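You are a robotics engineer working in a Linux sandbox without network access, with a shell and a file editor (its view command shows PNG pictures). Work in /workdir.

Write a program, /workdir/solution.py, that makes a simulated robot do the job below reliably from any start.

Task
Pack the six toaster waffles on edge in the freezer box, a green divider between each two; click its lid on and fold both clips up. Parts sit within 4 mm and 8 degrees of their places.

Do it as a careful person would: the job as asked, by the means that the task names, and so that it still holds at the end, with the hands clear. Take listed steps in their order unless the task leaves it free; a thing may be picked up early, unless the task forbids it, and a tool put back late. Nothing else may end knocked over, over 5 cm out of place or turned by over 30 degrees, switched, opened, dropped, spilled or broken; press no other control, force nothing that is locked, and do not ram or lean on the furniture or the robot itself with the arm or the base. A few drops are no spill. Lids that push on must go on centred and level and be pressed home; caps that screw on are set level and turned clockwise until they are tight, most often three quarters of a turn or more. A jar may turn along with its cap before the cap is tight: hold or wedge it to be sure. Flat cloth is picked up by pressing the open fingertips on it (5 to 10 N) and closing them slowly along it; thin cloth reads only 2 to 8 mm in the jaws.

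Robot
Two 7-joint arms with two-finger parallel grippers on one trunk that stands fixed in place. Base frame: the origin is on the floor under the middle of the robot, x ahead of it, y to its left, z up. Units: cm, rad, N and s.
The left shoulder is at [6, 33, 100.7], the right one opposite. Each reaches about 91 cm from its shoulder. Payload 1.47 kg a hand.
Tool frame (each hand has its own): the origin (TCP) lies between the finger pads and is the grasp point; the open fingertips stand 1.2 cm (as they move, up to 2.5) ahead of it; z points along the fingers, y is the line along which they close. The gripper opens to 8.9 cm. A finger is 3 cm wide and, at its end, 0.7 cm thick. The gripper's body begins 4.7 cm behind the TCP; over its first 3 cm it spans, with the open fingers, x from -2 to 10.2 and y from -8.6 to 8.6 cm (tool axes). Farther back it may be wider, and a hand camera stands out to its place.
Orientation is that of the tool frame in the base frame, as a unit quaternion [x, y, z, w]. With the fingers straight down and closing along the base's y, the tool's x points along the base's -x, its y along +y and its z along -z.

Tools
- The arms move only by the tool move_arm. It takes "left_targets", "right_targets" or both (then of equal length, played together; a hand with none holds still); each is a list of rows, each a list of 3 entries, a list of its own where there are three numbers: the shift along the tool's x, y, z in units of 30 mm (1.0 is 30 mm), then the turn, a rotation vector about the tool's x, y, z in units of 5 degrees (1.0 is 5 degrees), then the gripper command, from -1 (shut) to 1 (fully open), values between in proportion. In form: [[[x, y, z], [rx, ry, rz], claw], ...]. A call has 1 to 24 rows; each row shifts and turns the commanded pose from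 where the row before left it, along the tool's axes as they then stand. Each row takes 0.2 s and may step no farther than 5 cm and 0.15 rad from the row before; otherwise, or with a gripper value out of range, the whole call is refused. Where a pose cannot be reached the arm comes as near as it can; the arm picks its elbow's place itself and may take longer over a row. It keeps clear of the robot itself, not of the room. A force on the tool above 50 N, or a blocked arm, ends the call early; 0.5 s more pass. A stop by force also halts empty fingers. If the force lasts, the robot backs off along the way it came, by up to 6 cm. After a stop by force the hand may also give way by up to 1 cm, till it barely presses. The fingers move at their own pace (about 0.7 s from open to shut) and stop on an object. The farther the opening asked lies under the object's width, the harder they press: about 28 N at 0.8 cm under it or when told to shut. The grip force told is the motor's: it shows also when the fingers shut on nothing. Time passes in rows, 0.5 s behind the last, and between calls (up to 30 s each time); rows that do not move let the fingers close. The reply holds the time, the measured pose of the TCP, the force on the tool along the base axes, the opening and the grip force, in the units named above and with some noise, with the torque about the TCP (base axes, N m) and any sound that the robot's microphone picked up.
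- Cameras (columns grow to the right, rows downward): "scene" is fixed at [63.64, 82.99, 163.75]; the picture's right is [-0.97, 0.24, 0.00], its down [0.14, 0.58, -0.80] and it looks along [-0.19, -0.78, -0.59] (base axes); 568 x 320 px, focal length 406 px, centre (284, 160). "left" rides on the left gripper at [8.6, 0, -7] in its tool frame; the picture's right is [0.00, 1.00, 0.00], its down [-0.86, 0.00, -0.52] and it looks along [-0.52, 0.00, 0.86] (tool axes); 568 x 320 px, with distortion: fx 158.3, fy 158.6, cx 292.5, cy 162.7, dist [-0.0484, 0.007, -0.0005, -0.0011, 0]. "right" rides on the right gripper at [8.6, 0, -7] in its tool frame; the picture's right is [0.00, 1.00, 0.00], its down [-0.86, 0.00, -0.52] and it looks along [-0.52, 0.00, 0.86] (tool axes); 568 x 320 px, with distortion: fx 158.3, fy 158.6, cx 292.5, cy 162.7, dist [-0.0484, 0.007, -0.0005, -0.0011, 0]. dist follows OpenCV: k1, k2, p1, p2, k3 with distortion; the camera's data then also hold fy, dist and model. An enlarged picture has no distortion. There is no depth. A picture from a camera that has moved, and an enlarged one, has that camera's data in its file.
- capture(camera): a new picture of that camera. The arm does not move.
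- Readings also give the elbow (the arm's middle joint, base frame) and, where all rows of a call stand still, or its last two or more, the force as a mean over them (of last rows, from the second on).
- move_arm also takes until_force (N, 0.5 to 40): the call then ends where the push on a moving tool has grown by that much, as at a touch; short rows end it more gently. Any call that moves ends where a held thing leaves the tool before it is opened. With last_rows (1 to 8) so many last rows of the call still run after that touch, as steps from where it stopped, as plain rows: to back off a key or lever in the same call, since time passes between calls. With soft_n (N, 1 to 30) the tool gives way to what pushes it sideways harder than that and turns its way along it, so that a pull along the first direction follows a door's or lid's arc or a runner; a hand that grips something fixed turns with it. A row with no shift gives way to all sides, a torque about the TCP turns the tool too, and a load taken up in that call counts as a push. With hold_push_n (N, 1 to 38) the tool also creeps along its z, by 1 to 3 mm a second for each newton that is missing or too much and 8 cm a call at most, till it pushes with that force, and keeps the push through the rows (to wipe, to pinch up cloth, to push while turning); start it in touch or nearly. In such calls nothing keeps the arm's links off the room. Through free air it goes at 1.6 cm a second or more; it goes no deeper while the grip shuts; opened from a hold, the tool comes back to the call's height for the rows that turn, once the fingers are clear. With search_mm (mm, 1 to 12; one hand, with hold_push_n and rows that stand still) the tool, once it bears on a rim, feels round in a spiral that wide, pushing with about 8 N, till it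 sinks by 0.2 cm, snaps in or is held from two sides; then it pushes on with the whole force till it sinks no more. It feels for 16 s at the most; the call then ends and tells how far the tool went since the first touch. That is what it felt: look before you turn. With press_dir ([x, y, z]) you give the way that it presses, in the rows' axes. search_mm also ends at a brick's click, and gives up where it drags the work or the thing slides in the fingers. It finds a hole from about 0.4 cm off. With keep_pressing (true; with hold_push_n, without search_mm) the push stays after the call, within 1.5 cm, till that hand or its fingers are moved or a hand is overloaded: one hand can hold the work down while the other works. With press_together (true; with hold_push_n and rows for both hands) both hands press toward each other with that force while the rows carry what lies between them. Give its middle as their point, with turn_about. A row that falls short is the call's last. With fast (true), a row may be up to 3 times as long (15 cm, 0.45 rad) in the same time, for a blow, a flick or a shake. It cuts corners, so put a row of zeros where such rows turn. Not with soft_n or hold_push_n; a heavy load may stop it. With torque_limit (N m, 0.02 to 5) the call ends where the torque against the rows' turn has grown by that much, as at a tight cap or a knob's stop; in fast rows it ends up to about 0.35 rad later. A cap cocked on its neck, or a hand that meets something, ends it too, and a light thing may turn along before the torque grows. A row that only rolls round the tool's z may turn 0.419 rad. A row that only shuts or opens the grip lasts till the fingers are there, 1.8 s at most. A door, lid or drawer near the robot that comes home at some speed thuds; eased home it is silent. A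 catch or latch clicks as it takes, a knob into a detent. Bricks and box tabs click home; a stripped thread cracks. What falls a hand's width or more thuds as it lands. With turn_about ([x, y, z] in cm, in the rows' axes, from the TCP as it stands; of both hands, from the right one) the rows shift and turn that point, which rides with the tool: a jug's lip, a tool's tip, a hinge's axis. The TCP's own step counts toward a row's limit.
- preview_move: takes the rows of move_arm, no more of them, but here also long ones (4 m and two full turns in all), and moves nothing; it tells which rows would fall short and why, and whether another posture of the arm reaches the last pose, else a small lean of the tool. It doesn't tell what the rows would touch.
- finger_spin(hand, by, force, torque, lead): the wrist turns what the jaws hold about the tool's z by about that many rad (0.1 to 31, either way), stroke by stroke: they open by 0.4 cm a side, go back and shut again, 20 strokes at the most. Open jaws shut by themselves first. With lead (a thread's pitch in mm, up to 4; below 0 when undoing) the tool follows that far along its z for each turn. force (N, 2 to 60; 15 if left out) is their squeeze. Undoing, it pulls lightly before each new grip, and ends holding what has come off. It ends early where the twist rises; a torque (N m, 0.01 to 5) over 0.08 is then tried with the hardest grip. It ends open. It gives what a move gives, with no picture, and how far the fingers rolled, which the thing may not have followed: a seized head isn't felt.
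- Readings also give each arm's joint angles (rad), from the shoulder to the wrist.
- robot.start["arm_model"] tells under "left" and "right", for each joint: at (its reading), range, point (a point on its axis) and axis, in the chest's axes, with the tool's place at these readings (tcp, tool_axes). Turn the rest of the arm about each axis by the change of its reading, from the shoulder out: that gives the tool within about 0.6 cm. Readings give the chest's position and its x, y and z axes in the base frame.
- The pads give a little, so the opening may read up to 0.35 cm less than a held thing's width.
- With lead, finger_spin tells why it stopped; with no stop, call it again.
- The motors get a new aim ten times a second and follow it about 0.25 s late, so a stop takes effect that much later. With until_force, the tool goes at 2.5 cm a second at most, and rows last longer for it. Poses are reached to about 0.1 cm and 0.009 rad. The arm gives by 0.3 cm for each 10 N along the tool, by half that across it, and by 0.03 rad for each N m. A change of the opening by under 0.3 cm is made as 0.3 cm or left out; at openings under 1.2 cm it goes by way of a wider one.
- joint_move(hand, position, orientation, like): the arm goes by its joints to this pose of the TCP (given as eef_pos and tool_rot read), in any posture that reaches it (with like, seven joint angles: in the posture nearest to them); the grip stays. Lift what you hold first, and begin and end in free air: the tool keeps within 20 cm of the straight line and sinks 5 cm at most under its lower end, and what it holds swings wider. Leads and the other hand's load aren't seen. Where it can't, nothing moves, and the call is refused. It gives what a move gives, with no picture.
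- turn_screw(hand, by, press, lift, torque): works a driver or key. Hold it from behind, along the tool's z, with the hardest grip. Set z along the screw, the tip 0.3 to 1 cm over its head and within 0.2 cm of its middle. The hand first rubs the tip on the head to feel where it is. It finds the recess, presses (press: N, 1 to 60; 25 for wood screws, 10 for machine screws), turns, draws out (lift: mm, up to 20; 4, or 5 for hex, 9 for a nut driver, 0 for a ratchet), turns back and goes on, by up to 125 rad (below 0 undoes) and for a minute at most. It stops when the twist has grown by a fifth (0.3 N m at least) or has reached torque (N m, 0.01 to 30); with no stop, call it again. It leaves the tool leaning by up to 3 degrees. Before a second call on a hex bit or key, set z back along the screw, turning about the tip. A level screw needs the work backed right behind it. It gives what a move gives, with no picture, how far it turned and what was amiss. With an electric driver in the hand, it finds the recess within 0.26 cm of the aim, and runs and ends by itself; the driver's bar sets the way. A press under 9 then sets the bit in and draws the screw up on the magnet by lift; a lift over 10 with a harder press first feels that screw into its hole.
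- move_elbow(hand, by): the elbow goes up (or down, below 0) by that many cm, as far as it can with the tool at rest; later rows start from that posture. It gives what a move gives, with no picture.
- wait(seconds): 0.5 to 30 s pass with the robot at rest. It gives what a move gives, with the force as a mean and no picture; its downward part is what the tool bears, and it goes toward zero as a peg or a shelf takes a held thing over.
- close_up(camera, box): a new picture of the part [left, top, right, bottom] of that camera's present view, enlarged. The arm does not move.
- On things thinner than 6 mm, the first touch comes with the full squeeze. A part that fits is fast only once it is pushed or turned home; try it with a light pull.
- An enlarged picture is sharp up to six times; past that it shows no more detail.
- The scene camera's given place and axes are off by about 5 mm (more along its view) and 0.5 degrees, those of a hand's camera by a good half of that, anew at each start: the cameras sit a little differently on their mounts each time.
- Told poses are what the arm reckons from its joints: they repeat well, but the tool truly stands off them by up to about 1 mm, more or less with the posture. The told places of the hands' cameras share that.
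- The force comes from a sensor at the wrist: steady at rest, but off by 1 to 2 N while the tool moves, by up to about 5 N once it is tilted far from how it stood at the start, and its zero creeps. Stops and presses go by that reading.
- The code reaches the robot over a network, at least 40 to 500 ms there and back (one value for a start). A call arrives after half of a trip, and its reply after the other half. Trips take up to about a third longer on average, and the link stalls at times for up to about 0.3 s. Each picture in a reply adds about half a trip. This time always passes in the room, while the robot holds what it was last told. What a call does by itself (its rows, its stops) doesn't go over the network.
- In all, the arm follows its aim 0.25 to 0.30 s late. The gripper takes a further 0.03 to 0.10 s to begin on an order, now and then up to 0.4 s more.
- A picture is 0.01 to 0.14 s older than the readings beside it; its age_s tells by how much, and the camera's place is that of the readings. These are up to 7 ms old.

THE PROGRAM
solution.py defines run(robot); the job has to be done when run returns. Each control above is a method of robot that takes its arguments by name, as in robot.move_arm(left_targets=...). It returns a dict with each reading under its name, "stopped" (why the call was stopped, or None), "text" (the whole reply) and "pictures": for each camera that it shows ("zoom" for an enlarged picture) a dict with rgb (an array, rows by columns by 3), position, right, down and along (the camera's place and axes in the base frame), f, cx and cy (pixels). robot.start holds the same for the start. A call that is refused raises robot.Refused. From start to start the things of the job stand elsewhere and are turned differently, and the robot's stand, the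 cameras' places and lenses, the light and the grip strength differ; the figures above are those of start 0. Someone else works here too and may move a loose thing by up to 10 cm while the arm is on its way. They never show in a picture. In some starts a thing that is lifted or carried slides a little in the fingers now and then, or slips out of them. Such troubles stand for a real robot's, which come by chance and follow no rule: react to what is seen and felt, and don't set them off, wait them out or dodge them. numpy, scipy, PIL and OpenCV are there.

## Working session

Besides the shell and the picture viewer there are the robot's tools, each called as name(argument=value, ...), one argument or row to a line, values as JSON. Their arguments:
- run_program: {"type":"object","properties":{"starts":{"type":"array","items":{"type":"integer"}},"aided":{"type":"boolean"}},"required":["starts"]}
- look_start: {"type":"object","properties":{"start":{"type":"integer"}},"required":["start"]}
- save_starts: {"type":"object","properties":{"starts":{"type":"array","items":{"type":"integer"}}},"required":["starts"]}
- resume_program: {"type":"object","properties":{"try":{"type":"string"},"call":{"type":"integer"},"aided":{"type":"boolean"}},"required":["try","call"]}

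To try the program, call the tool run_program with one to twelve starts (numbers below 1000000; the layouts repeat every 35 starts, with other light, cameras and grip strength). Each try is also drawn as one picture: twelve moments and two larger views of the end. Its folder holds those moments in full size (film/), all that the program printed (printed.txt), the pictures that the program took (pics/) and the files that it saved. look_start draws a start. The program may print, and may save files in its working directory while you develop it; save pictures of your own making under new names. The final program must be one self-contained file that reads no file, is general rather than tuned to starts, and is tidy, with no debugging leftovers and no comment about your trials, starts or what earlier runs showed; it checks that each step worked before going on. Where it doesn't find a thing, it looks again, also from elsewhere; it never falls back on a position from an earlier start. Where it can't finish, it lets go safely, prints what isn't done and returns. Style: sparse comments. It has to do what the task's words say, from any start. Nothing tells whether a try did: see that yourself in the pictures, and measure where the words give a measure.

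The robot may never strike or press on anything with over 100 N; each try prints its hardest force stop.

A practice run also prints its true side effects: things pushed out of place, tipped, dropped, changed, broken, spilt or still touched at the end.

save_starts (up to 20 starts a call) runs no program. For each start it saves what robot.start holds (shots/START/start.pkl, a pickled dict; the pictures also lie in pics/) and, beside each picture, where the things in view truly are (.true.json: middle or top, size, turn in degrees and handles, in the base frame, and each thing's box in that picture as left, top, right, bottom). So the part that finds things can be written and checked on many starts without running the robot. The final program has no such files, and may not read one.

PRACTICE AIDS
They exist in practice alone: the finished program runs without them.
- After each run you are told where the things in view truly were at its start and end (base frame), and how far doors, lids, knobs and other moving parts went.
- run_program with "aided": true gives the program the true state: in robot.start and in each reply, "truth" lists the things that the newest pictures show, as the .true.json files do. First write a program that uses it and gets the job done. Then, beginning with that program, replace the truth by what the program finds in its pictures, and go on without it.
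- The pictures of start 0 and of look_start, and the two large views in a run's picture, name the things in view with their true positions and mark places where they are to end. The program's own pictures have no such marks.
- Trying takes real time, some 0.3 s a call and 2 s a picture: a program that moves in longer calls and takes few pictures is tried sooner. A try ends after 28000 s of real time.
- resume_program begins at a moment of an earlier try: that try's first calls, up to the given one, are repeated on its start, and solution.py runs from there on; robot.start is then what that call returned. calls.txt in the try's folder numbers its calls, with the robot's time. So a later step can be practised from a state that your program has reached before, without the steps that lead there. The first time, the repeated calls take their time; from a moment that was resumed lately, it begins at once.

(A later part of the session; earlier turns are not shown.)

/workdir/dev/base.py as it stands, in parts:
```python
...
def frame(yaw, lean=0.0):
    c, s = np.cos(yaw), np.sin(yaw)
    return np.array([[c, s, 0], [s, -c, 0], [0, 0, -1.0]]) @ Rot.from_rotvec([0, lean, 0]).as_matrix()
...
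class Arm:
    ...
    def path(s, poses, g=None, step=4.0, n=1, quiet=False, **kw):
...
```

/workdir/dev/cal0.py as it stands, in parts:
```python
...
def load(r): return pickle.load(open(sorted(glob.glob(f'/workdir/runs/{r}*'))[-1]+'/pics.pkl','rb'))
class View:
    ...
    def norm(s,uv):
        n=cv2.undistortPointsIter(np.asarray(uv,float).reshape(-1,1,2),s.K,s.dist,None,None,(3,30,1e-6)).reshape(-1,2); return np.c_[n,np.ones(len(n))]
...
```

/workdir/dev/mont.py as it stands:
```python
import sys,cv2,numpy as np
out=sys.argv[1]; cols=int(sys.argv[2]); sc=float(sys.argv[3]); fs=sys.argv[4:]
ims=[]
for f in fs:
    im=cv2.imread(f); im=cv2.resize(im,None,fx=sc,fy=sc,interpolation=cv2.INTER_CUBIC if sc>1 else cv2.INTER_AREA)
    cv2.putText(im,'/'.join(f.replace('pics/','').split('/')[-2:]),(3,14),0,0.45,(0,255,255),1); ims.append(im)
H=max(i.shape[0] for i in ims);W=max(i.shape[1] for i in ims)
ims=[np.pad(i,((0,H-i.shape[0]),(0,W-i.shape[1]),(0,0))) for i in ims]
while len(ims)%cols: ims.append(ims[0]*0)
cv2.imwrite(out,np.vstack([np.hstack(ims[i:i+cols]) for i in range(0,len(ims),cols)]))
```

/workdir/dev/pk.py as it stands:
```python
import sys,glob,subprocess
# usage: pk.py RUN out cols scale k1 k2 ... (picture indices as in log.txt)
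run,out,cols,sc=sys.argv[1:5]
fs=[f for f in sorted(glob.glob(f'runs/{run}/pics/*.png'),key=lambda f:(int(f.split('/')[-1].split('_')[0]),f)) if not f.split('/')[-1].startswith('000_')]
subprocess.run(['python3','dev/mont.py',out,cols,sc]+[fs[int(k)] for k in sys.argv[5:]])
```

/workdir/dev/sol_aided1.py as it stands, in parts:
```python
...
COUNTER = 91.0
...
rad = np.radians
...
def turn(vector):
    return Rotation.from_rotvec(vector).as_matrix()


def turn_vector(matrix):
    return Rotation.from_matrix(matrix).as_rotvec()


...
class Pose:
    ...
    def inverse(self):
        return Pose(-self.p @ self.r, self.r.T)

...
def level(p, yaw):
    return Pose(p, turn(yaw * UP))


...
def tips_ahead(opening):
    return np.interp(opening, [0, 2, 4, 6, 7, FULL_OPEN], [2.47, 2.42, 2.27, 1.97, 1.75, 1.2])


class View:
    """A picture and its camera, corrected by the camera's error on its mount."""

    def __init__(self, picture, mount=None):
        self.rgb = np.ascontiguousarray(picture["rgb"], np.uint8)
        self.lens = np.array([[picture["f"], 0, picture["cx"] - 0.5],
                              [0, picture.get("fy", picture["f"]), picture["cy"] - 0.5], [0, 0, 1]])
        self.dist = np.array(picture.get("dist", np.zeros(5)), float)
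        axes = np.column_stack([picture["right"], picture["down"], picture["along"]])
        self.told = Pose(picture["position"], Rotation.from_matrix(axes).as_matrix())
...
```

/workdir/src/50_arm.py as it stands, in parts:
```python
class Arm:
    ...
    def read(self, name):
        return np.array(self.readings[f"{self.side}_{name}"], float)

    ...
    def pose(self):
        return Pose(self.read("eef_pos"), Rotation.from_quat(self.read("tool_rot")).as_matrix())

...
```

```bash
cd /workdir; awk '$1>=46 && $1<=68 || /^# (item div|dropped)/' runs/016_start107/log.txt | cut -c1-120; python3 - <<'E'
import pickle
L=pickle.load(open('runs/016_start107/log.pkl','rb'))
for e in L:
    if e.get('note') in ('dropped','overview dropped','full'): print(e['note'],e['pic'],[(t['centre'],t['yaw'],t['tilt']) for t in e['truth'] if t['name']=='divider'])
E
```

```text
# item divider 6.2 right 15
# item divider 3.1 right 15
# item divider 0.0 right 15
# item divider -3.1 right 15
46 close_up {'camera': 'right', 'box': [230, 116, 353, 237]} pic 13
47 t84.1 move_ r n2 p[54.35, -13.99, 98.82] F[1.4, -0.1, 0.0] o1.79/0.2 q[0.4, 0.1, 0.0, 1.9, -0.3, 1.1, 1.4]  
48 t85.2 move_ r n1 p[54.36, -14.01, 98.84] F[1.5, -0.2, 0.3] o0.29/25.0 q[0.4, 0.1, 0.0, 1.9, -0.3, 1.1, 1.4]  
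49 t87.1 move_ r n7 p[56.0, -17.28, 106.99] F[1.4, 0.2, 0.1] o0.0/22.8 q[0.4, 0.1, 0.0, 1.7, -0.3, 1.3, 1.3]  STOP in ro
51 capture {'camera': 'right'} pic 14
# dropped
52 t92.7 move_ r n12 p[49.12, -19.48, 117.72] F[1.0, 2.5, -0.5] o8.9/0.0 q[0.6, -0.6, -0.2, 2.3, -0.2, 0.8, 0.2]  
53 capture {'camera': 'right'} pic 15
54 t95.3 move_ r n7 p[50.47, -12.76, 117.74] F[3.3, 0.1, -0.6] o8.9/0.1 q[0.2, -0.1, 0.5, 1.7, -0.6, 1.4, 1.5]  
55 capture {'camera': 'right'} pic 16
56 t98.1 move_ r n8 p[47.85, -16.79, 117.62] F[1.2, 2.7, -1.1] o8.9/0.0 q[0.6, -0.6, -0.2, 2.3, -0.2, 0.8, 0.1]  
57 capture {'camera': 'right'} pic 17
# item divider -3.1 right 15
58 t102.1 move_ r n14 p[53.29, -13.1, 103.3] F[0.9, -0.2, 0.2] o1.76/0.0 q[0.3, 0.1, 0.2, 1.8, -0.3, 1.2, 1.4]  
59 close_up {'camera': 'right', 'box': [229, 117, 352, 238]} pic 18
60 t105.0 move_ r n2 p[53.31, -13.02, 98.76] F[1.5, 0.4, 0.1] o1.76/0.0 q[0.3, 0.1, 0.2, 1.9, -0.3, 1.1, 1.4]  
61 t106.2 move_ r n1 p[53.31, -13.02, 98.79] F[1.6, 0.3, -0.1] o0.29/24.7 q[0.3, 0.1, 0.2, 1.9, -0.3, 1.1, 1.4]  
62 t107.9 move_ r n8 p[55.24, -16.43, 106.91] F[1.3, 0.2, -0.2] o0.0/22.4 q[0.3, 0.1, 0.1, 1.7, -0.3, 1.3, 1.3]  STOP in
64 capture {'camera': 'right'} pic 19
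# dropped
65 t113.3 move_ r n12 p[48.36, -18.76, 117.7] F[1.2, 2.8, -0.9] o8.9/0.1 q[0.5, -0.6, -0.1, 2.3, -0.1, 0.8, 0.1]  
66 capture {'camera': 'right'} pic 20
67 t115.9 move_ r n7 p[49.59, -12.01, 117.82] F[2.6, -0.1, -1.0] o8.9/0.0 q[0.1, -0.2, 0.6, 1.8, -0.6, 1.4, 1.5]  
68 capture {'camera': 'right'} pic 21
# item divider -3.1 right 15
# item divider -6.2 right 15
dropped 14 [([68.0, -20.9, 95.1], -45.0, 0), ([65.9, -23.2, 95.1], -45.0, 0), ([63.5, -25.2, 95.1], -45.0, 0), ([53.6, -13.3, 95.3], -46.0, 0), ([57.2, -11.8, 95.3], -46.0, 0)]
overview dropped 15 [([68.0, -20.9, 95.1], -45.0, 0), ([65.9, -23.2, 95.1], -45.0, 0), ([63.5, -25.2, 95.1], -45.0, 0), ([53.6, -13.3, 95.3], -46.0, 0), ([57.2, -11.8, 95.3], -46.0, 0)]
overview dropped 16 [([68.0, -20.9, 95.1], -45.0, 0), ([65.9, -23.2, 95.1], -45.0, 0), ([63.5, -25.2, 95.1], -45.0, 0), ([53.6, -13.3, 95.3], -46.0, 0), ([57.2, -11.8, 95.3], -46.0, 0)]
dropped 19 [([68.0, -20.9, 95.1], -45.0, 0), ([65.9, -23.2, 95.1], -45.0, 0), ([63.5, -25.2, 95.1], -45.0, 0), ([54.5, -14.4, 95.3], -46.0, 0), ([57.2, -11.9, 95.3], -46.0, 0)]
overview dropped 20 [([68.0, -20.9, 95.1], -45.0, 0), ([65.9, -23.2, 95.1], -45.0, 0), ([63.5, -25.2, 95.1], -45.0, 0), ([54.5, -14.4, 95.3], -46.0, 0), ([57.2, -11.9, 95.3], -46.0, 0)]
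overview dropped 21 [([68.0, -20.9, 95.1], -45.0, 0), ([65.9, -23.2, 95.1], -45.0, 0), ([63.5, -25.2, 95.1], -45.0, 0), ([54.5, -14.4, 95.3], -46.0, 0), ([57.2, -11.9, 95.3], -46.0, 0)]
full 42 [([68.0, -20.9, 95.1], -45.0, 0), ([65.9, -23.2, 95.1], -45.0, 0), ([63.5, -25.3, 95.1], -45.0, 0), ([61.4, -27.5, 95.1], -45.0, 0), ([59.2, -29.7, 95.1], -45.0, 0)]
```

```bash
cd /workdir && tail -7 runs/016_start148/log.txt | cut -c1-150; awk '$1>=37 && $1<=54' runs/016_start360/log.txt | cut -c1-100;  python3 - <<'E'
import pickle
L=pickle.load(open('runs/016_start360/log.pkl','rb'))
for e in L:
    if e.get('note') in ('place divider','placed divider'): print(e['note'],e['pic'],[(t['centre'],t['yaw'],t['tilt']) for t in e['truth'] if t['name'] in('freezer box',) or t['name']=='divider' and t['centre'][2]>95.5])
E
grep -B1 "slid" runs/016_start286/log.txt | cut -c1-100; grep -B1 "held lid" runs/016_start148/log.txt;  python3 dev/pk.py 016_start286 v/a.png 2 1 31 32; python3 dev/pk.py 016_start148 v/b.png 1 1 36; python3 dev/mont.py v/c.png 2 1 v/b.png $(ls runs/016_start148/film/*.png | tail -1); python3 dev/mont.py v/a.png 1 1 v/a.png v/c.png
```

```text
151 t264.3 move_ l n22 p[74.06, -13.91, 99.56] F[0.1, 0.8, 0.2] o0.0/21.4 q[0.5, 0.8, 0.2, 1.1, -0.1, 0.4, 1.5]  
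152 capture {'camera': 'left'} pic 40
# clip
153 t266.3 move_ r n1 p[60.23, -33.2, 96.45] F[0.8, 0.4, 1.2] o0.0/20.8 q[2.0, -0.1, -2.2, 2.1, 0.7, 0.7, -1.5]  
154 t269.0 move_ r n10 p[62.1, -31.09, 98.87] F[0.9, -0.2, 1.2] o0.0/20.5 q[2.1, -0.1, -2.1, 2.0, 0.6, 0.7, -1.3]  
155 t270.8 move_ l n1 p[73.97, -14.14, 96.93] F[0.3, 0.8, 0.6] o0.0/21.8 q[0.5, 0.9, 0.2, 1.1, -0.1, 0.4, 1.5]  
156 t273.5 move_ l n10 p[72.37, -16.05, 100.0] F[0.9, 4.3, 5.4] o0.0/22.0 q[0.6, 0.8, 0.1, 1.1, -0.1, 0.4, 1.5]  
37 t65.3 move_ r n2 p[46.91, -8.85, 98.76] F[0.0, 0.0, 0.3] o1.8/0.0 q[0.3, -0.0, 0.3, 2.0, -0.3, 1.
38 t66.4 move_ r n1 p[46.9, -8.86, 98.72] F[0.0, 0.1, 0.2] o0.29/25.2 q[0.3, -0.0, 0.3, 2.0, -0.3, 1
39 t68.9 move_ r n8 p[60.31, -20.1, 106.79] F[0.1, 0.0, -0.4] o0.29/25.0 q[0.2, 0.2, 0.2, 1.5, -0.3,
40 close_up {'camera': 'right', 'box': [197, 86, 386, 233]} pic 12
41 t70.9 move_ r n1 p[60.3, -19.98, 105.2] F[0.1, 0.4, -0.1] o0.29/24.9 q[0.2, 0.2, 0.2, 1.5, -0.3, 
42 t72.4 move_ r n7 p[60.39, -19.91, 104.37] F[0.7, -0.2, 0.0] o0.29/24.6 q[0.2, 0.2, 0.2, 1.5, -0.3
43 t74.3 move_ r n1 p[60.35, -20.01, 104.49] F[-0.1, 0.2, -0.1] o1.49/0.0 q[0.2, 0.2, 0.2, 1.5, -0.3
44 t75.5 move_ r n2 p[60.31, -20.01, 108.97] F[0.1, 0.3, -0.1] o1.49/0.1 q[0.2, 0.3, 0.2, 1.4, -0.3,
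45 t77.6 move_ r n7 p[49.31, -6.16, 103.39] F[-0.2, 0.2, 0.2] o1.8/0.0 q[0.3, 0.1, 0.3, 1.8, -0.3, 1
46 close_up {'camera': 'right', 'box': [230, 116, 351, 237]} pic 13
47 t80.5 move_ r n2 p[49.35, -6.1, 98.86] F[-0.1, 0.2, 0.1] o1.8/0.1 q[0.3, 0.1, 0.3, 1.9, -0.3, 1.1
48 t81.6 move_ r n1 p[49.32, -6.13, 98.89] F[-0.1, -0.2, 0.2] o0.29/25.0 q[0.3, 0.1, 0.3, 1.9, -0.3,
49 t84.1 move_ r n8 p[57.58, -21.45, 107.07] F[-0.1, 0.3, -0.1] o0.29/25.2 q[0.2, 0.1, 0.2, 1.6, -0.
50 close_up {'camera': 'right', 'box': [170, 86, 357, 231]} pic 14
51 t85.3 move_ r n1 p[57.61, -21.27, 105.46] F[-0.1, 0.3, 0.0] o0.29/25.3 q[0.2, 0.1, 0.2, 1.6, -0.3
52 t88.2 move_ r n7 p[57.63, -21.24, 101.12] F[0.0, 0.2, -0.3] o0.29/24.7 q[0.2, 0.2, 0.2, 1.8, -0.3
53 t89.3 move_ r n1 p[57.63, -21.34, 101.12] F[0.0, 0.3, -0.2] o1.49/0.1 q[0.2, 0.1, 0.2, 1.8, -0.3,
54 t90.5 move_ r n2 p[57.58, -21.25, 105.57] F[0.2, 0.2, -0.4] o1.49/0.1 q[0.2, 0.1, 0.2, 1.6, -0.3,
place divider 7 [([60.5, -20.4, 94.3], -65.0, 0), ([66.2, -17.8, 103.4], -65.0, 0)]
place divider 9 [([60.5, -20.4, 94.3], -65.0, 0), ([63.3, -19.1, 103.4], -65.0, 0)]
placed divider 10 [([60.5, -20.4, 94.3], -65.0, 0)]
place divider 12 [([60.5, -20.4, 94.3], -65.0, 0), ([60.5, -20.4, 103.4], -65.0, 0)]
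place divider 14 [([60.6, -20.3, 94.3], -65.0, 0), ([60.8, -20.7, 99.9], -65.0, 10), ([57.7, -21.7, 103.5], -65.0, 0)]
place divider 16 [([60.6, -20.3, 94.3], -65.0, 0), ([55.0, -23.0, 103.4], -65.0, 0)]
placed divider 17 [([60.6, -20.3, 94.3], -65.0, 0)]
94 capture {'camera': 'right'} pic 25
# slid
--
126 capture {'camera': 'right'} pic 33
# slid
138 capture {'camera': 'right'} pic 37
# held lid
```

View /workdir/v/a.png

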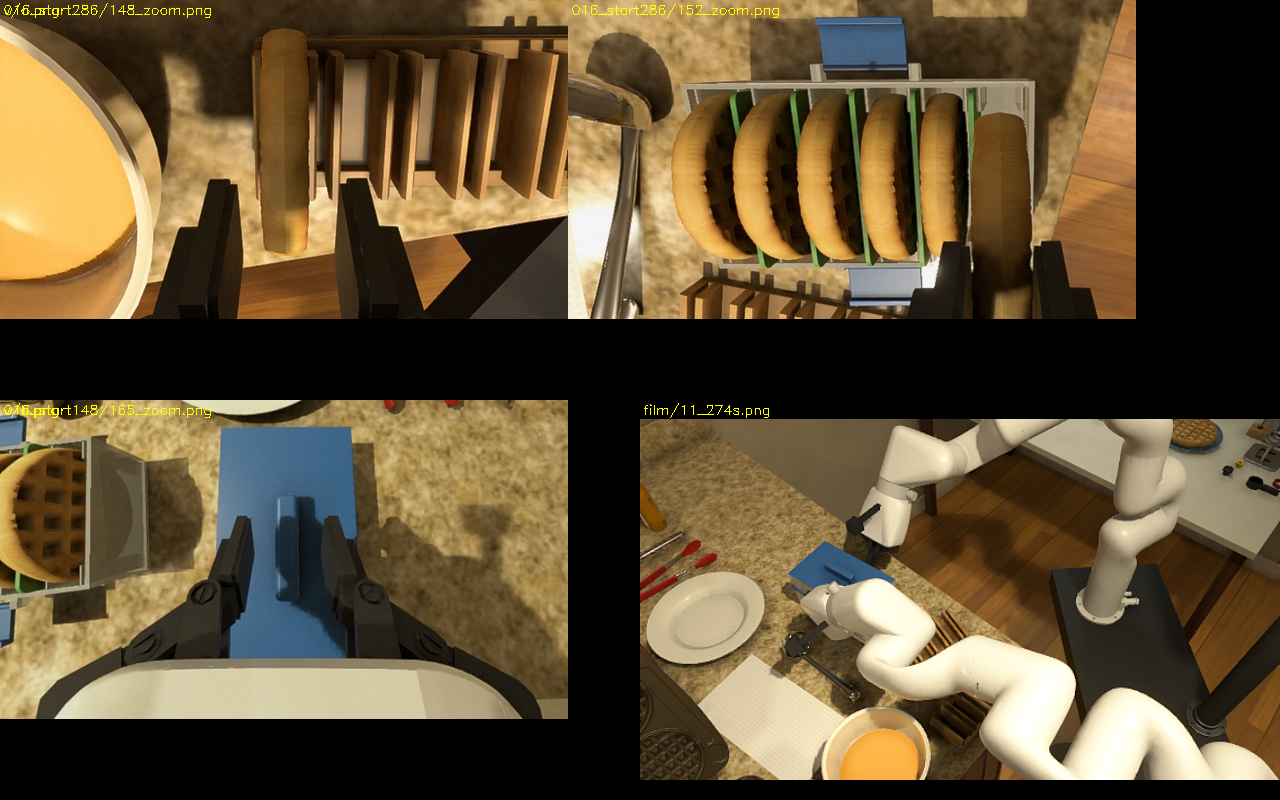

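```bash
cd /workdir
cat > dev/data.py <<'E'
import pickle,glob,json,cv2,numpy as np,os
np.set_printoptions(precision=2,suppress=True,linewidth=200)
def pic(f):
    d=json.load(open(f[:-4]+'.json')); d['rgb']=cv2.imread(f)[:,:,::-1].copy(); return d
class Run:
    def __init__(s,name):
        s.name=name; s.dir=f'/workdir/runs/{name}'; s.log=pickle.load(open(s.dir+'/log.pkl','rb'))
        s.files=[f for f in sorted(glob.glob(s.dir+'/pics/*.png'),key=lambda f:(int(f.split('/')[-1].split('_')[0]),f)) if not f.split('/')[-1].startswith('000_')]
    def notes(s,*tags,side=None): return [e for e in s.log if e.get('note') in tags and side in (None,e.get('side'))]
    def pic(s,e): return pic(s.files[e if isinstance(e,int) else e['pic']])
    def first(s,cam): return pic(f'{s.dir}/pics/000_{cam}.png')
def runs(*pre): return [Run(os.path.basename(d)) for p in pre for d in sorted(glob.glob(f'/workdir/runs/{p}*')) if os.path.exists(d+'/log.pkl')]
def mont(ims,cols,out='/workdir/v/a.png',sc=1):
    ims=[np.dstack([i]*3) if i.ndim==2 else i for i in ims]
    ims=[cv2.resize(np.clip(i,0,255).astype(np.uint8),None,fx=sc,fy=sc,interpolation=cv2.INTER_AREA) for i in ims]
    H=max(i.shape[0] for i in ims);W=max(i.shape[1] for i in ims)
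    ims=[np.pad(i,((0,H-i.shape[0]),(0,W-i.shape[1]),(0,0))) for i in ims]
    while len(ims)%cols: ims.append(ims[0]*0)
    cv2.imwrite(out,np.vstack([np.hstack(ims[i:i+cols]) for i in range(0,len(ims),cols)])[:,:,::-1])
E
cat dev/cal0.py | head -60; python3 - <<'E'
import sys; sys.path.insert(0,'dev')
from data import *
R=runs('015','016'); print([r.name for r in R]); print({k:v for k,v in R[0].pic(0).items() if k!='rgb'})
mont([R[k].pic(R[k].notes('overview')[0]) for k in (0,1,2,3,5,6,7,8,9,10,11,12)],3,sc=0.9)
E
```

```text
import numpy as np, cv2, pickle, glob, itertools
from scipy.spatial.transform import Rotation as Rot
from scipy.optimize import least_squares
np.set_printoptions(precision=3, suppress=True, linewidth=200)
def load(r): return pickle.load(open(sorted(glob.glob(f'/workdir/runs/{r}*'))[-1]+'/pics.pkl','rb'))
class View:
    def __init__(s, pic, m=np.zeros(6)):
        s.rgb=pic['rgb']; s.K=np.array([[pic['f'],0,pic['cx']-.5],[0,pic.get('fy',pic['f']),pic['cy']-.5],[0,0,1.]]); s.dist=np.array(pic.get('dist',np.zeros(5)),float)
        s.R0=Rot.from_matrix(np.c_[pic['right'],pic['down'],pic['along']]).as_matrix(); s.p0=np.array(pic['position'],float); s.mount(m)
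    def mount(s,m): s.p=s.p0+s.R0@m[:3]; s.R=s.R0@Rot.from_rotvec(m[3:6]).as_matrix()
    def proj(s,P):
        c=(np.asarray(P,float)-s.p)@s.R; z=np.maximum(c[...,2],1e-3); x=c[...,0]/z; y=c[...,1]/z
        k1,k2,p1,p2,k3=s.dist; r=np.minimum(x*x+y*y,8); g=1+r*(k1+r*(k2+r*k3))
        return np.stack([s.K[0,0]*(x*g+2*p1*x*y+p2*(r+2*x*x))+s.K[0,2], s.K[1,1]*(y*g+p1*(r+2*y*y)+2*p2*x*y)+s.K[1,2]],-1)
    def norm(s,uv):
        n=cv2.undistortPointsIter(np.asarray(uv,float).reshape(-1,1,2),s.K,s.dist,None,None,(3,30,1e-6)).reshape(-1,2); return np.c_[n,np.ones(len(n))]
    def hit(s,uv,z):
        d=s.norm(uv)@s.R.T; return s.p+d*((z-s.p[2])/d[:,2])[:,None]
def flat(v,c,half,res,z,yaw=0):
    g=np.arange(-half,half,1/res); X,Y=np.meshgrid(g,g); cs,sn=np.cos(yaw),np.sin(yaw)
    uv=v.proj(np.stack([cs*X-sn*Y+c[0],sn*X+cs*Y+c[1],np.full_like(X,z)],-1)).astype(np.float32)
    return cv2.remap(v.rgb,uv[...,0],uv[...,1],cv2.INTER_CUBIC)
def matches(V,c,half=25,res=10):
    sift=cv2.SIFT_create(contrastThreshold=0.015,enable_precise_upscale=True); F=[]
    for v in V:
        im=flat(v,c,half,res,91); kp,de=sift.detectAndCompute(cv2.cvtColor(im,cv2.COLOR_RGB2GRAY),None)
        xy=np.array([k.pt for k in kp])/res-half+c[:2]; F.append((xy,de))
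    M={}
    for i,j in itertools.combinations(range(len(V)),2):
        ms=cv2.BFMatcher(cv2.NORM_L2,True).match(F[i][1],F[j][1])
        a=np.array([F[i][0][m.queryIdx] for m in ms]); b=np.array([F[j][0][m.trainIdx] for m in ms]); ok=np.linalg.norm(a-b,axis=1)<1.8
        M[i,j]=[((np.c_[q[ok],np.full(ok.sum(),91.)]-V[k].p0)@V[k].R0) for q,k in((a,i),(b,j))]
    return M
def solve(V,M,sub,freez=True):
    def res(x,pr=True):
        out=[]
        for v in V: v.mount(x)
        for (i,j),(a,b) in M.items():
            if i in sub and j in sub:
                q=[]
                for v,d in((V[i],a),(V[j],b)):
                    d=d@v.R.T; q.append((v.p+d*((91+x[6]-v.p[2])/d[:,2])[:,None])[:,:2])
                out.append((q[0]-q[1]).ravel())
        return np.concatenate(out+([np.full(1000,x[6]*(0 if freez else 5))] if pr else []))
    x=np.zeros(7)
    for fs in(0.3,0.1,0.04): x=least_squares(res,x,loss='cauchy',f_scale=fs).x
    r=res(x,False); return x,np.median(abs(r)),len(r)//2
if __name__=='__main__':
    P=load('004'); c=np.array([57.7,-21.5])
    for pre in 'cz':
        V=[View(P[f'{pre}{k}']) for k in range(10)]; M=matches(V,c)
        for sub in (range(10),(0,1,2,3),(0,2,6),(0,2,5),(7,8,4),(0,3,8),(0,1,7)):
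            for fz in (True,False):
                x,m,n=solve(V,M,sub,fz); print(pre,tuple(sub),x[:3],np.degrees(x[3:6]),round(x[6],3),round(m,3),n)
['015_start0', '015_start1', '015_start12', '015_start32', '016_start102', '016_start107', '016_start148', '016_start197', '016_start229', '016_start250', '016_start286', '016_start324', '016_start360', '016_start409']
{'position': [50.12, -16.7, 128.66], 'right': [0.3479, -0.9375, -0.0006], 'down': [-0.9264, -0.3436, -0.1546], 'along': [0.1447, 0.0543, -0.988], 'f': 158.3, 'cx': 292.5, 'cy': 162.7, 'fy': 158.6, 'dist': [-0.0484, 0.007, -0.0005, -0.0011, 0], 'model': 'radial', 'age_s': 0.041}Traceback (most recent call last):
  File "<stdin>", line 4, in <module>
  File "/workdir/dev/data.py", line 14, in mont
    ims=[np.dstack([i]*3) if i.ndim==2 else i for i in ims]
                             ^^^^^^
AttributeError: 'dict' object has no attribute 'ndim'
```

View /workdir/v/a.png

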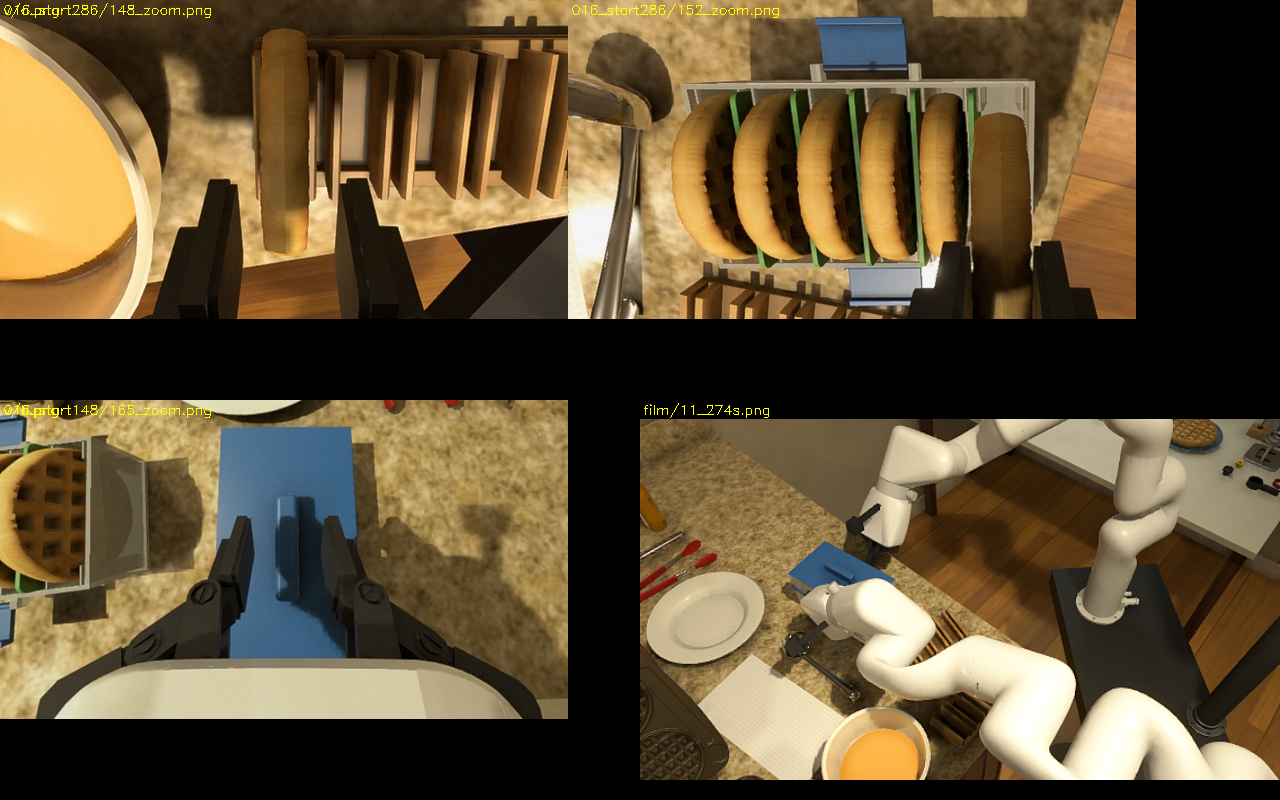

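```bash
cd /workdir && rm v/a.png && python3 - <<'E'
import sys; sys.path.insert(0,'dev')
from data import *
R=runs('015','016')
mont([R[k].pic(R[k].notes('overview')[0])['rgb'] for k in (0,2,3,5,6,7,8,10,12)],3,sc=0.9)
E
```

```text
(no output)
```

View /workdir/v/a.png

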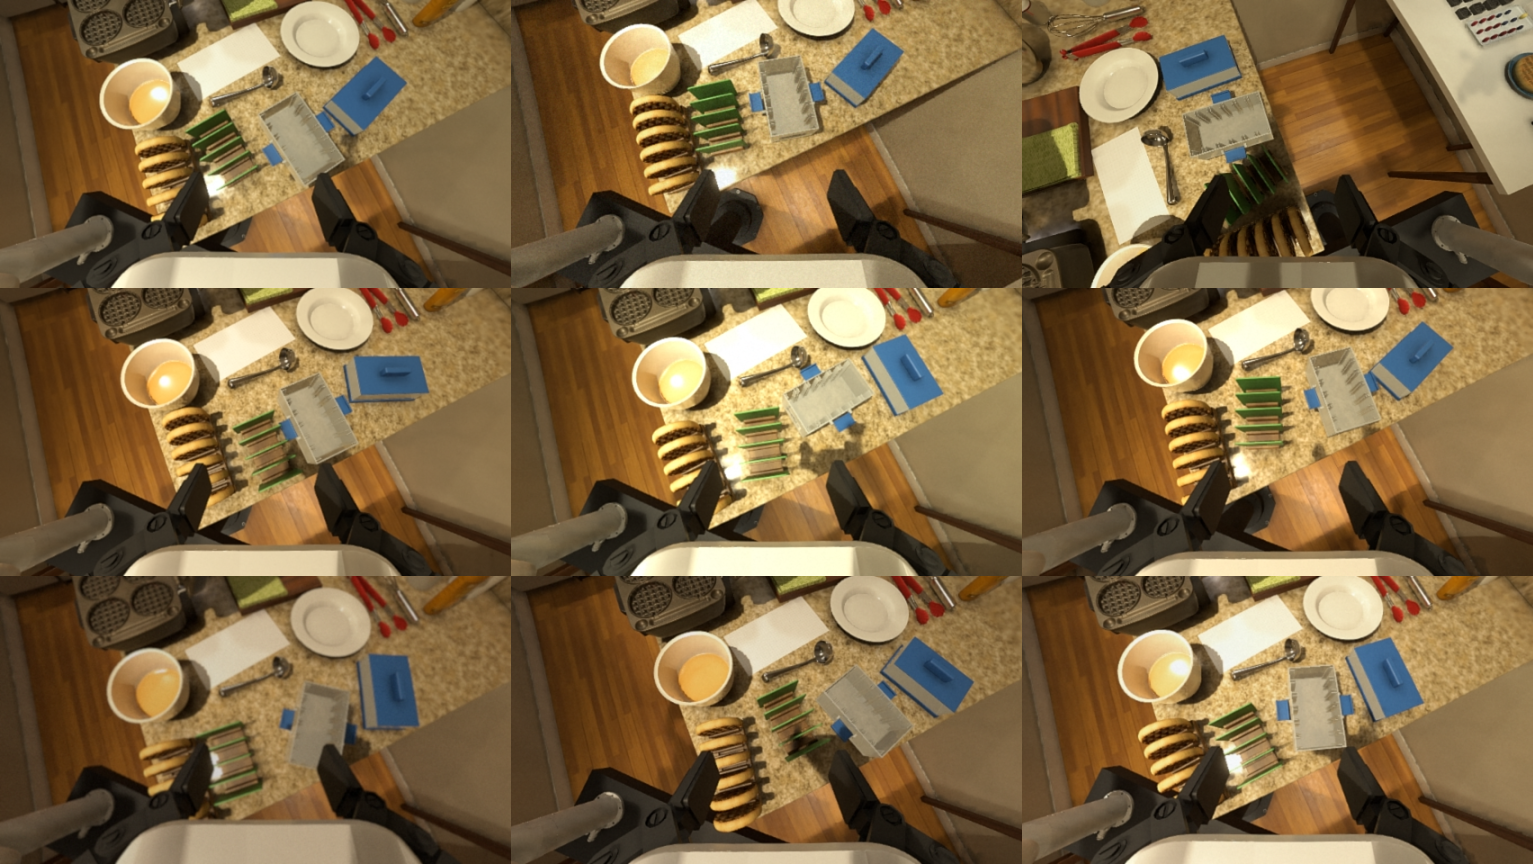

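```bash
cd /workdir && cat > src/20_view.py <<'E'


def block(xs, ys, zs):
    return np.array(list(itertools.product(xs, ys, zs)), float)


def hand_shape(opening):
    """Convex pieces that cover the gripper as its own camera sees it, in the tool frame."""
    y, z = opening / 2, tips_ahead(opening)
    finger = np.vstack([block((-1.6, 1.6), (y - 0.05, y + 0.95), [z + 0.12]),
                        block((-1.6, 1.6), (y - 0.05, y + 1.55), (z - 0.7, z - 5))])
    links = np.vstack([block((-1.6, 1.8), (y, y + 2.6), [z - 3.6]), block((-2, 2.1), (0.4 * y, 5.4 + 0.7 * y), [-5.2])])
    return [finger, finger * [1, -1, 1], links, links * [1, -1, 1], block((-2, 3.9), (-9, 9), (-5, -8))]


class View:
    """A picture and its camera, corrected by the camera's error on its mount."""

    def __init__(self, picture, mount=None, hidden=()):
        self.rgb = np.ascontiguousarray(picture["rgb"], np.uint8)
        self.focal = np.array([picture["f"], picture.get("fy", picture["f"])])
        self.centre = np.array([picture["cx"], picture["cy"]]) - 0.5
        self.dist = np.array(picture.get("dist", np.zeros(5)), float)
        axes = np.column_stack([picture["right"], picture["down"], picture["along"]])
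        self.told = Pose(picture["position"], Rotation.from_matrix(axes).as_matrix())
        self.pose = self.told * (mount or Pose())
        red, green, blue = cv2.split(np.log(cv2.GaussianBlur(self.rgb.astype(np.float32), (0, 0), 0.7) + 8))
        self.tones = np.dstack([blue - red, green - np.maximum(red, blue), green - blue, red])
        self.hide(hidden)

    def hide(self, shapes):
        mask = np.zeros(self.rgb.shape[:2], np.uint8)
        for points in shapes:
            pixels = self.project(np.linspace(points[:, None], points[None], 5)).reshape(-1, 2)
            cv2.fillConvexPoly(mask, cv2.convexHull(np.clip(pixels, -9999, 9999).astype(np.int32)), 1)
        self.tones[mask > 0] = np.nan

    def project(self, points):
        c = (np.asarray(points, float) - self.pose.p) @ self.pose.r
        flat = c[..., :2] / np.maximum(c[..., 2:], 1e-2)
        k1, k2, p1, p2, k3 = self.dist
        rr = np.minimum((flat * flat).sum(-1, keepdims=True), 8)
        gain = 1 + rr * (k1 + rr * (k2 + rr * k3)) + 2 * np.clip(flat @ [[p2], [p1]], -0.1, 0.1)
        return (flat * gain + rr * [p2, p1]) * self.focal + self.centre

    def sample(self, points, image=None):
        """The picture's tones at a grid of points; nan where they cannot be seen."""
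        pixels = np.clip(self.project(points), -9, 9999).astype(np.float32)
        return cv2.remap(self.tones if image is None else image, pixels, None, cv2.INTER_LINEAR,
                         borderValue=[np.nan] * 4)


def grid(centre, cells, cell, z):
    steps = np.arange(-cells, cells + 1) * cell
    return np.stack(np.broadcast_arrays(centre[0] + steps, centre[1] + steps[:, None], z), -1)


def mount_error(views, centre):
    """How the camera sits on the hand: the counter's pattern has to lie still from view to view."""
    sift, cells, cell = cv2.SIFT_create(2500, contrastThreshold=0.012, enable_precise_upscale=True), 280, 0.1
    spots = []
    for view in views:
        grey = view.sample(grid(centre, cells, cell, COUNTER), cv2.cvtColor(view.rgb, cv2.COLOR_RGB2GRAY))
        keys, codes = sift.detectAndCompute(grey, None)
        places = np.array([[*((np.array(key.pt) - cells) * cell + centre[:2]), COUNTER] for key in keys])
        if len(keys) > 10:
            spots.append((view, places, codes))
    pairs = []
    for (one, places, codes), (two, others, other_codes) in itertools.combinations(spots, 2):
        matches = cv2.BFMatcher(cv2.NORM_L2, True).match(codes, other_codes)
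        a, b = places[[m.queryIdx for m in matches]], others[[m.trainIdx for m in matches]]
        near = np.linalg.norm(a - b, axis=1) < 2
        pairs.append([(view.told, view.pose.inverse()(points[near])) for view, points in ((one, a), (two, b))])

    def landing(camera, rays):
        rays = rays @ camera.r.T
        return camera.p[:2] + rays[:, :2] * (COUNTER - camera.p[2]) / rays[:, 2:]

    def misses(x):
        mount = Pose(x[:3], turn(x[3:] / 30))
        gaps = [np.subtract(*[landing(told * mount, rays) for told, rays in pair]).ravel() for pair in pairs]
        return np.concatenate(gaps + [0.05 * x])

    x = np.zeros(6)
    for scale in (0.3, 0.1, 0.04):
        x = least_squares(misses, x, loss="cauchy", f_scale=scale).x
    return Pose(x[:3], turn(x[3:] / 30)), int((abs(misses(x)) < 0.08).sum() // 2)
E
cat > dev/env.py <<'E'
import sys,time,warnings; sys.path.insert(0,'/workdir/dev')
from data import *
for f in sorted(glob.glob('/workdir/src/[1-4]*.py')): exec(compile(open(f).read(),f,'exec'))
MF='/workdir/dev/mounts.pkl'
MOUNTS=pickle.load(open(MF,'rb')) if os.path.exists(MF) else {}
def true(e,name): return [level(t['centre'],rad(t['yaw'])) for t in e['truth'] if t['name']==name]
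def mount(r,side):
    if (r.name,side) not in MOUNTS:
        N=r.notes('calib',side=side)
        if not N: return None
        V=[View(r.pic(e)) for e in N]; c=np.mean([v.pose([0,0,25]) for v in V],0); m,n=mount_error(V,c)
        MOUNTS[r.name,side]=(m.p,m.r); pickle.dump(MOUNTS,open(MF,'wb'))
    return Pose(*MOUNTS[r.name,side])
def view(r,e):
    T=Pose(e['p'],e['r']); return View(r.pic(e),mount(r,e['side']),[T(s) for s in hand_shape(e['opening'])])
E
python3 - <<'E'
exec(open('/workdir/dev/env.py').read())
for r in runs('015','016'):
    for side in ('left','right'):
        N=r.notes('calib',side=side)
        if not N: continue
        V=[View(r.pic(e)) for e in N]; c=np.mean([v.pose([0,0,25]) for v in V],0); t=time.time(); m,n=mount_error(V,c); t=time.time()-t
        W=[View(r.pic(e)) for e in r.notes('overview','overview box','pick lid','pick lid zoom','full',side=side)+r.notes('place divider',side=side)[::2]]
        m2,n2=mount_error(V+W,c+[8,-8,0]); d=m.inverse()*m2
        print(r.name,side[0],m.p,np.degrees(turn_vector(m.r)),n,'%.1fs'%t,'| more views',n2,'diff at 15cm',d([0,0,15])-[0,0,15],np.degrees(turn_vector(d.r)))
        mount(r,side)
E
```

```text
015_start0 r [ 0.1   0.02 -0.23] [0.14 0.25 0.3 ] 473 0.8s | more views 4657 diff at 15cm [ 0.08 -0.04  0.22] [-0.06 -0.29 -0.61]
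015_start1 r [-0.28 -0.13  1.35] [-0.05 -0.11  0.56] 1331 1.2s | more views 5548 diff at 15cm [-0.04 -0.09 -0.62] [-0.36  0.15 -0.74]
015_start12 l [ 0.16 -0.08 -0.39] [ 0.08 -0.06  0.17] 168 0.5s | more views 236 diff at 15cm [-0.04  0.    0.16] [ 0.04  0.09 -0.1 ]
015_start12 r [-0.02  0.13 -0.23] [-0.24  0.24  0.1 ] 355 0.8s | more views 1891 diff at 15cm [0.01 0.02 0.55] [ 0.03 -0.02 -0.07]
015_start32 l [ 0.26 -0.22  0.45] [ 0.13 -0.08  0.31] 825 0.9s | more views 4139 diff at 15cm [-0.    0.06 -0.69] [ 0.2   0.02 -0.13]
016_start102 l [0.07 0.16 0.46] [-0.03 -0.02  0.09] 718 0.8s | more views 3798 diff at 15cm [ 0.01  0.02 -0.44] [ 0.04 -0.03  0.09]
016_start107 r [ 0.04 -0.3  -0.68] [ 0.02 -0.11 -0.06] 900 0.8s | more views 10611 diff at 15cm [-0.   -0.03  0.49] [-0.1  -0.01  0.12]
016_start148 r [ 0.01 -0.09 -0.69] [-0.08 -0.07 -0.16] 976 0.7s | more views 6325 diff at 15cm [ 0.03 -0.04  0.59] [-0.14 -0.08  0.2 ]
016_start197 r [-0.05 -0.02 -1.39] [-0.03  0.21 -0.52] 671 0.6s | more views 2887 diff at 15cm [ 0.03 -0.08  2.05] [-0.27 -0.22  0.85]
016_start229 r [-0.25  0.38 -0.36] [ 0.16  0.18 -0.27] 333 0.5s | more views 2742 diff at 15cm [-0.01 -0.01  0.28] [-0.1  -0.01 -0.05]
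016_start250 r [-0.46  0.13  0.09] [ 0.15 -0.34 -0.09] 1005 0.9s | more views 5846 diff at 15cm [-0.    0.01  0.24] [ 0.02  0.02 -0.05]
016_start286 r [ 0.1  -0.14 -0.53] [-0.12 -0.17  0.66] 760 0.7s | more views 4473 diff at 15cm [-0.01 -0.07  1.1 ] [-0.24  0.01 -0.33]
016_start324 r [-0.05  0.05  0.29] [0.11 0.06 0.2 ] 946 0.7s | more views 5571 diff at 15cm [-0.05  0.02 -0.05] [ 0.14  0.18 -0.47]
016_start360 r [ 0.04  0.19 -0.21] [-0.05  0.3  -0.53] 970 0.7s | more views 5242 diff at 15cm [ 0.01 -0.06  0.71] [-0.18 -0.06  0.27]
016_start409 r [-0.21 -0.02 -0.58] [ 0.15 -0.06  0.04] 487 0.6s | more views 3718 diff at 15cm [-0.01 -0.01  0.32] [0.   0.01 0.05]
```

```bash
cd /workdir && cat > dev/cal1.py <<'E'
exec(open('/workdir/dev/env.py').read())
def pairs_of(views, centre, cells=330):
    sift, cell = cv2.SIFT_create(2500, contrastThreshold=0.012, enable_precise_upscale=True), 0.1
    spots=[]
    for i,view in enumerate(views):
        grey = view.sample(grid(centre, cells, cell, COUNTER), cv2.cvtColor(view.rgb, cv2.COLOR_RGB2GRAY))
        keys, codes = sift.detectAndCompute(grey, None)
        places = np.array([[*((np.array(key.pt) - cells) * cell + centre[:2]), COUNTER] for key in keys])
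        if len(keys) > 10: spots.append((i,view, places, codes))
    P={}
    for (i,one, places, codes), (j,two, others, oc) in itertools.combinations(spots, 2):
        ms = cv2.BFMatcher(cv2.NORM_L2, True).match(codes, oc)
        a, b = places[[m.queryIdx for m in ms]], others[[m.trainIdx for m in ms]]
        near = np.flatnonzero((np.linalg.norm(a - b, axis=1) < 1.6)&(np.array([m.distance for m in ms])<250))
        if len(near)>8: P[i,j]=[(view.told, view.pose.inverse()(pts[near])) for view, pts in ((one, a), (two, b))]
    return P
def solve(P,free,cap=80):
    A=[[],[]]
    for pair in P.values():
        n=len(pair[0][1]); sel=np.linspace(0,n-1,min(n,cap)).astype(int)
        for k,(t,r) in enumerate(pair): A[k].append((np.tile(t.p,(len(sel),1)),np.tile(t.r,(len(sel),1,1)),(r/r[:,2:])[sel]))
    A=[[np.concatenate(c) for c in zip(*a)] for a in A]
    def res(y):
        x=np.zeros(11); x[free]=y; out=[]
        for p,R,r in A:
            q=r.copy(); rr=(q[:,:2]**2).sum(1,keepdims=True); q[:,:2]=q[:,:2]*(1+x[7]/100+x[10]/100*rr)+x[8:10]/158
            d=np.einsum('nij,nj->ni',R,q@turn(np.radians(x[3:6])).T); c=p+R@x[:3]
            out.append(c[:,:2]+d[:,:2]*(91+x[6]-c[:,2:])/d[:,2:])
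        return (out[0]-out[1]).ravel()
    y=np.zeros(len(free))
    for s in (.3,.1,.04): y=least_squares(res,y,loss='cauchy',f_scale=s).x
    return y,np.median(abs(res(y)))
if __name__=='__main__':
  for r in runs('015_start0','015_start1','016_start107','016_start197','016_start286','016_start360'):
    N=r.notes('calib','overview','overview box','pick lid','overview full','lid on','end',side='right')+r.notes('place divider',side='right')[::2]
    V=[View(r.pic(e)) for e in N]; c=np.mean([v.pose([0,0,25]) for v in V],0); P=pairs_of(V,c); print(r.name,V[0].focal,V[0].centre,V[0].dist[0])
    for free in (range(6),range(7),[0,1,2,3,4,5,7],[0,1,2,3,4,5,7,8,9,10]):
        y,m=solve(P,list(free)); print('  ',y,round(m,3))
E
python3 dev/cal1.py
```

```text
015_start0 [158.3 158.6] [292.  162.2] -0.0484
   [ 0.27 -0.01 -0.02  0.12 -0.04 -0.23] 0.053
   [ 0.28  0.07 -0.19  0.24 -0.07 -0.26  0.17] 0.045
   [ 0.27 -0.03  0.05  0.09 -0.04 -0.23  0.24] 0.052
   [ 0.34 -0.06  0.03  0.16 -0.02 -0.24  0.17 -0.46  0.36  0.03] 0.048
015_start1 [158.3 158.6] [292.  162.2] -0.0484
   [-0.34 -0.37  0.74 -0.48  0.01 -0.12] 0.072
   [-0.33 -0.35  0.71 -0.46 -0.01 -0.09  0.04] 0.071
   [-0.33 -0.34  0.54 -0.45  0.   -0.11 -0.85] 0.065
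   [-0.35 -0.38  0.56 -0.4  -0.02 -0.07 -0.76  0.17  0.36 -0.04] 0.063
015_start12 [158.3 158.6] [292.  162.2] -0.0484
   [ 0.01  0.19  0.35 -0.19  0.21  0.02] 0.05
   [ 0.01  0.21  0.25 -0.15  0.22  0.03  0.1 ] 0.048
   [ 0.01  0.18  0.38 -0.2   0.21  0.03  0.13] 0.05
   [ 0.01  0.22  0.37 -0.25  0.21  0.02  0.07 -0.03 -0.34  0.  ] 0.05
016_start107 [158.3 158.6] [292.  162.2] -0.0484
   [ 0.03 -0.36 -0.18 -0.07 -0.12  0.04] 0.037
   [ 0.05 -0.3  -0.27  0.01 -0.13  0.09  0.12] 0.03
   [ 0.03 -0.35 -0.19 -0.07 -0.12  0.04 -0.04] 0.037
   [ 0.03 -0.43 -0.09  0.04 -0.12  0.06  0.2   0.01  0.74  0.02] 0.034
016_start197 [158.3 158.6] [292.  162.2] -0.0484
   [ 0.12 -0.17  0.65 -0.27 -0.09  0.33] 0.064
   [ 0.12 -0.09  0.4  -0.16 -0.08  0.4   0.27] 0.05
   [ 0.12 -0.17  0.64 -0.27 -0.09  0.34 -0.05] 0.064
   [ 0.27 -0.19  0.63 -0.18 -0.06  0.33 -0.13 -0.9   0.47 -0.03] 0.061
016_start286 [158.3 158.6] [292.  162.2] -0.0484
   [ 0.11 -0.25  0.59 -0.3  -0.17  0.39] 0.042
   [ 0.12 -0.18  0.45 -0.2  -0.19  0.42  0.16] 0.039
   [ 0.11 -0.23  0.5  -0.27 -0.17  0.39 -0.32] 0.042
   [ 0.13 -0.31  0.5  -0.19 -0.16  0.4  -0.3  -0.15  0.67 -0.05] 0.04
016_start360 [158.3 158.6] [292.  162.2] -0.0484
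   [ 0.08  0.08  0.49 -0.22  0.24 -0.24] 0.045
   [ 0.09  0.19  0.37 -0.06  0.23 -0.23  0.15] 0.038
   [ 0.08  0.09  0.43 -0.21  0.23 -0.24 -0.25] 0.045
   [ 0.06  0.04  0.52  0.04  0.23 -0.21 -0.04  0.1   1.06 -0.06] 0.04
```

```bash
cd /workdir && python3 - <<'E'
exec(open('/workdir/dev/cal1.py').read().split("if __name__")[0])
REF={}
for r in runs('015','016'):
  for side in ('left','right'):
    N=r.notes('calib','overview','overview box','pick lid','overview full','lid on','end',side=side)
    if len(N)<6: continue
    N+=r.notes('place divider',side=side)[::2]
    V=[View(r.pic(e)) for e in N]; c=np.mean([v.pose([0,0,25]) for v in V],0); y,m=solve(pairs_of(V,c),list(range(7)))
    REF[r.name,side]=(y[:3],turn(rad(y[3:6]))); print(r.name,y,round(m,3))
pickle.dump(REF,open('dev/ref.pkl','wb'))
ims=[]
for r in runs('016_start107','016_start286'):
    e=r.notes('overview box')[0]; T=Pose(e['p'],e['r']); v=View(r.pic(e),Pose(*REF[r.name,'right']),[T(s) for s in hand_shape(e['opening'])])
    S=4; im=cv2.resize((255*(v.rgb/255)**.55).astype(np.uint8),None,fx=S,fy=S,interpolation=cv2.INTER_CUBIC)
    cs,_=cv2.findContours(cv2.resize(np.isnan(v.tones[...,0]).astype(np.uint8),None,fx=S,fy=S),cv2.RETR_LIST,cv2.CHAIN_APPROX_NONE); cv2.drawContours(im,cs,-1,(0,0,255),1)
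    for s in (1,-1):
        for p in block((-1.5,1.5),(s*4.44,s*5.09),(1.2,0.3,-1.8)):
            q=(v.project(T(p))+.5)*S-.5; cv2.circle(im,tuple(np.round(q).astype(int)),2,(0,255,0),-1)
    ims.append(im[760:,380:1960])
mont(ims,1)
E
```

```text
015_start0 [ 0.28  0.07 -0.19  0.24 -0.07 -0.26  0.17] 0.045
015_start1 [-0.33 -0.35  0.71 -0.46 -0.01 -0.09  0.04] 0.071
015_start12 [ 0.01  0.21  0.25 -0.15  0.22  0.03  0.1 ] 0.048
015_start32 [ 0.24 -0.16 -0.21  0.26 -0.04  0.2  -0.07] 0.038
016_start102 [ 0.08  0.18  0.04 -0.01 -0.04  0.21 -0.04] 0.031
016_start107 [ 0.05 -0.3  -0.27  0.01 -0.13  0.09  0.12] 0.03
016_start148 [ 0.05 -0.1  -0.22 -0.12 -0.13  0.11  0.11] 0.04
016_start197 [ 0.12 -0.09  0.4  -0.16 -0.08  0.4   0.27] 0.05
016_start229 [-0.23  0.36 -0.12  0.09  0.14 -0.3   0.05] 0.043
016_start250 [-0.47  0.17  0.29  0.2  -0.32 -0.13  0.04] 0.034
016_start286 [ 0.12 -0.18  0.45 -0.2  -0.19  0.42  0.16] 0.039
016_start324 [-0.14  0.15  0.19  0.3   0.23 -0.26  0.07] 0.034
016_start360 [ 0.09  0.19  0.37 -0.06  0.23 -0.23  0.15] 0.038
016_start409 [-0.22 -0.   -0.35  0.2  -0.04  0.11  0.1 ] 0.031
```

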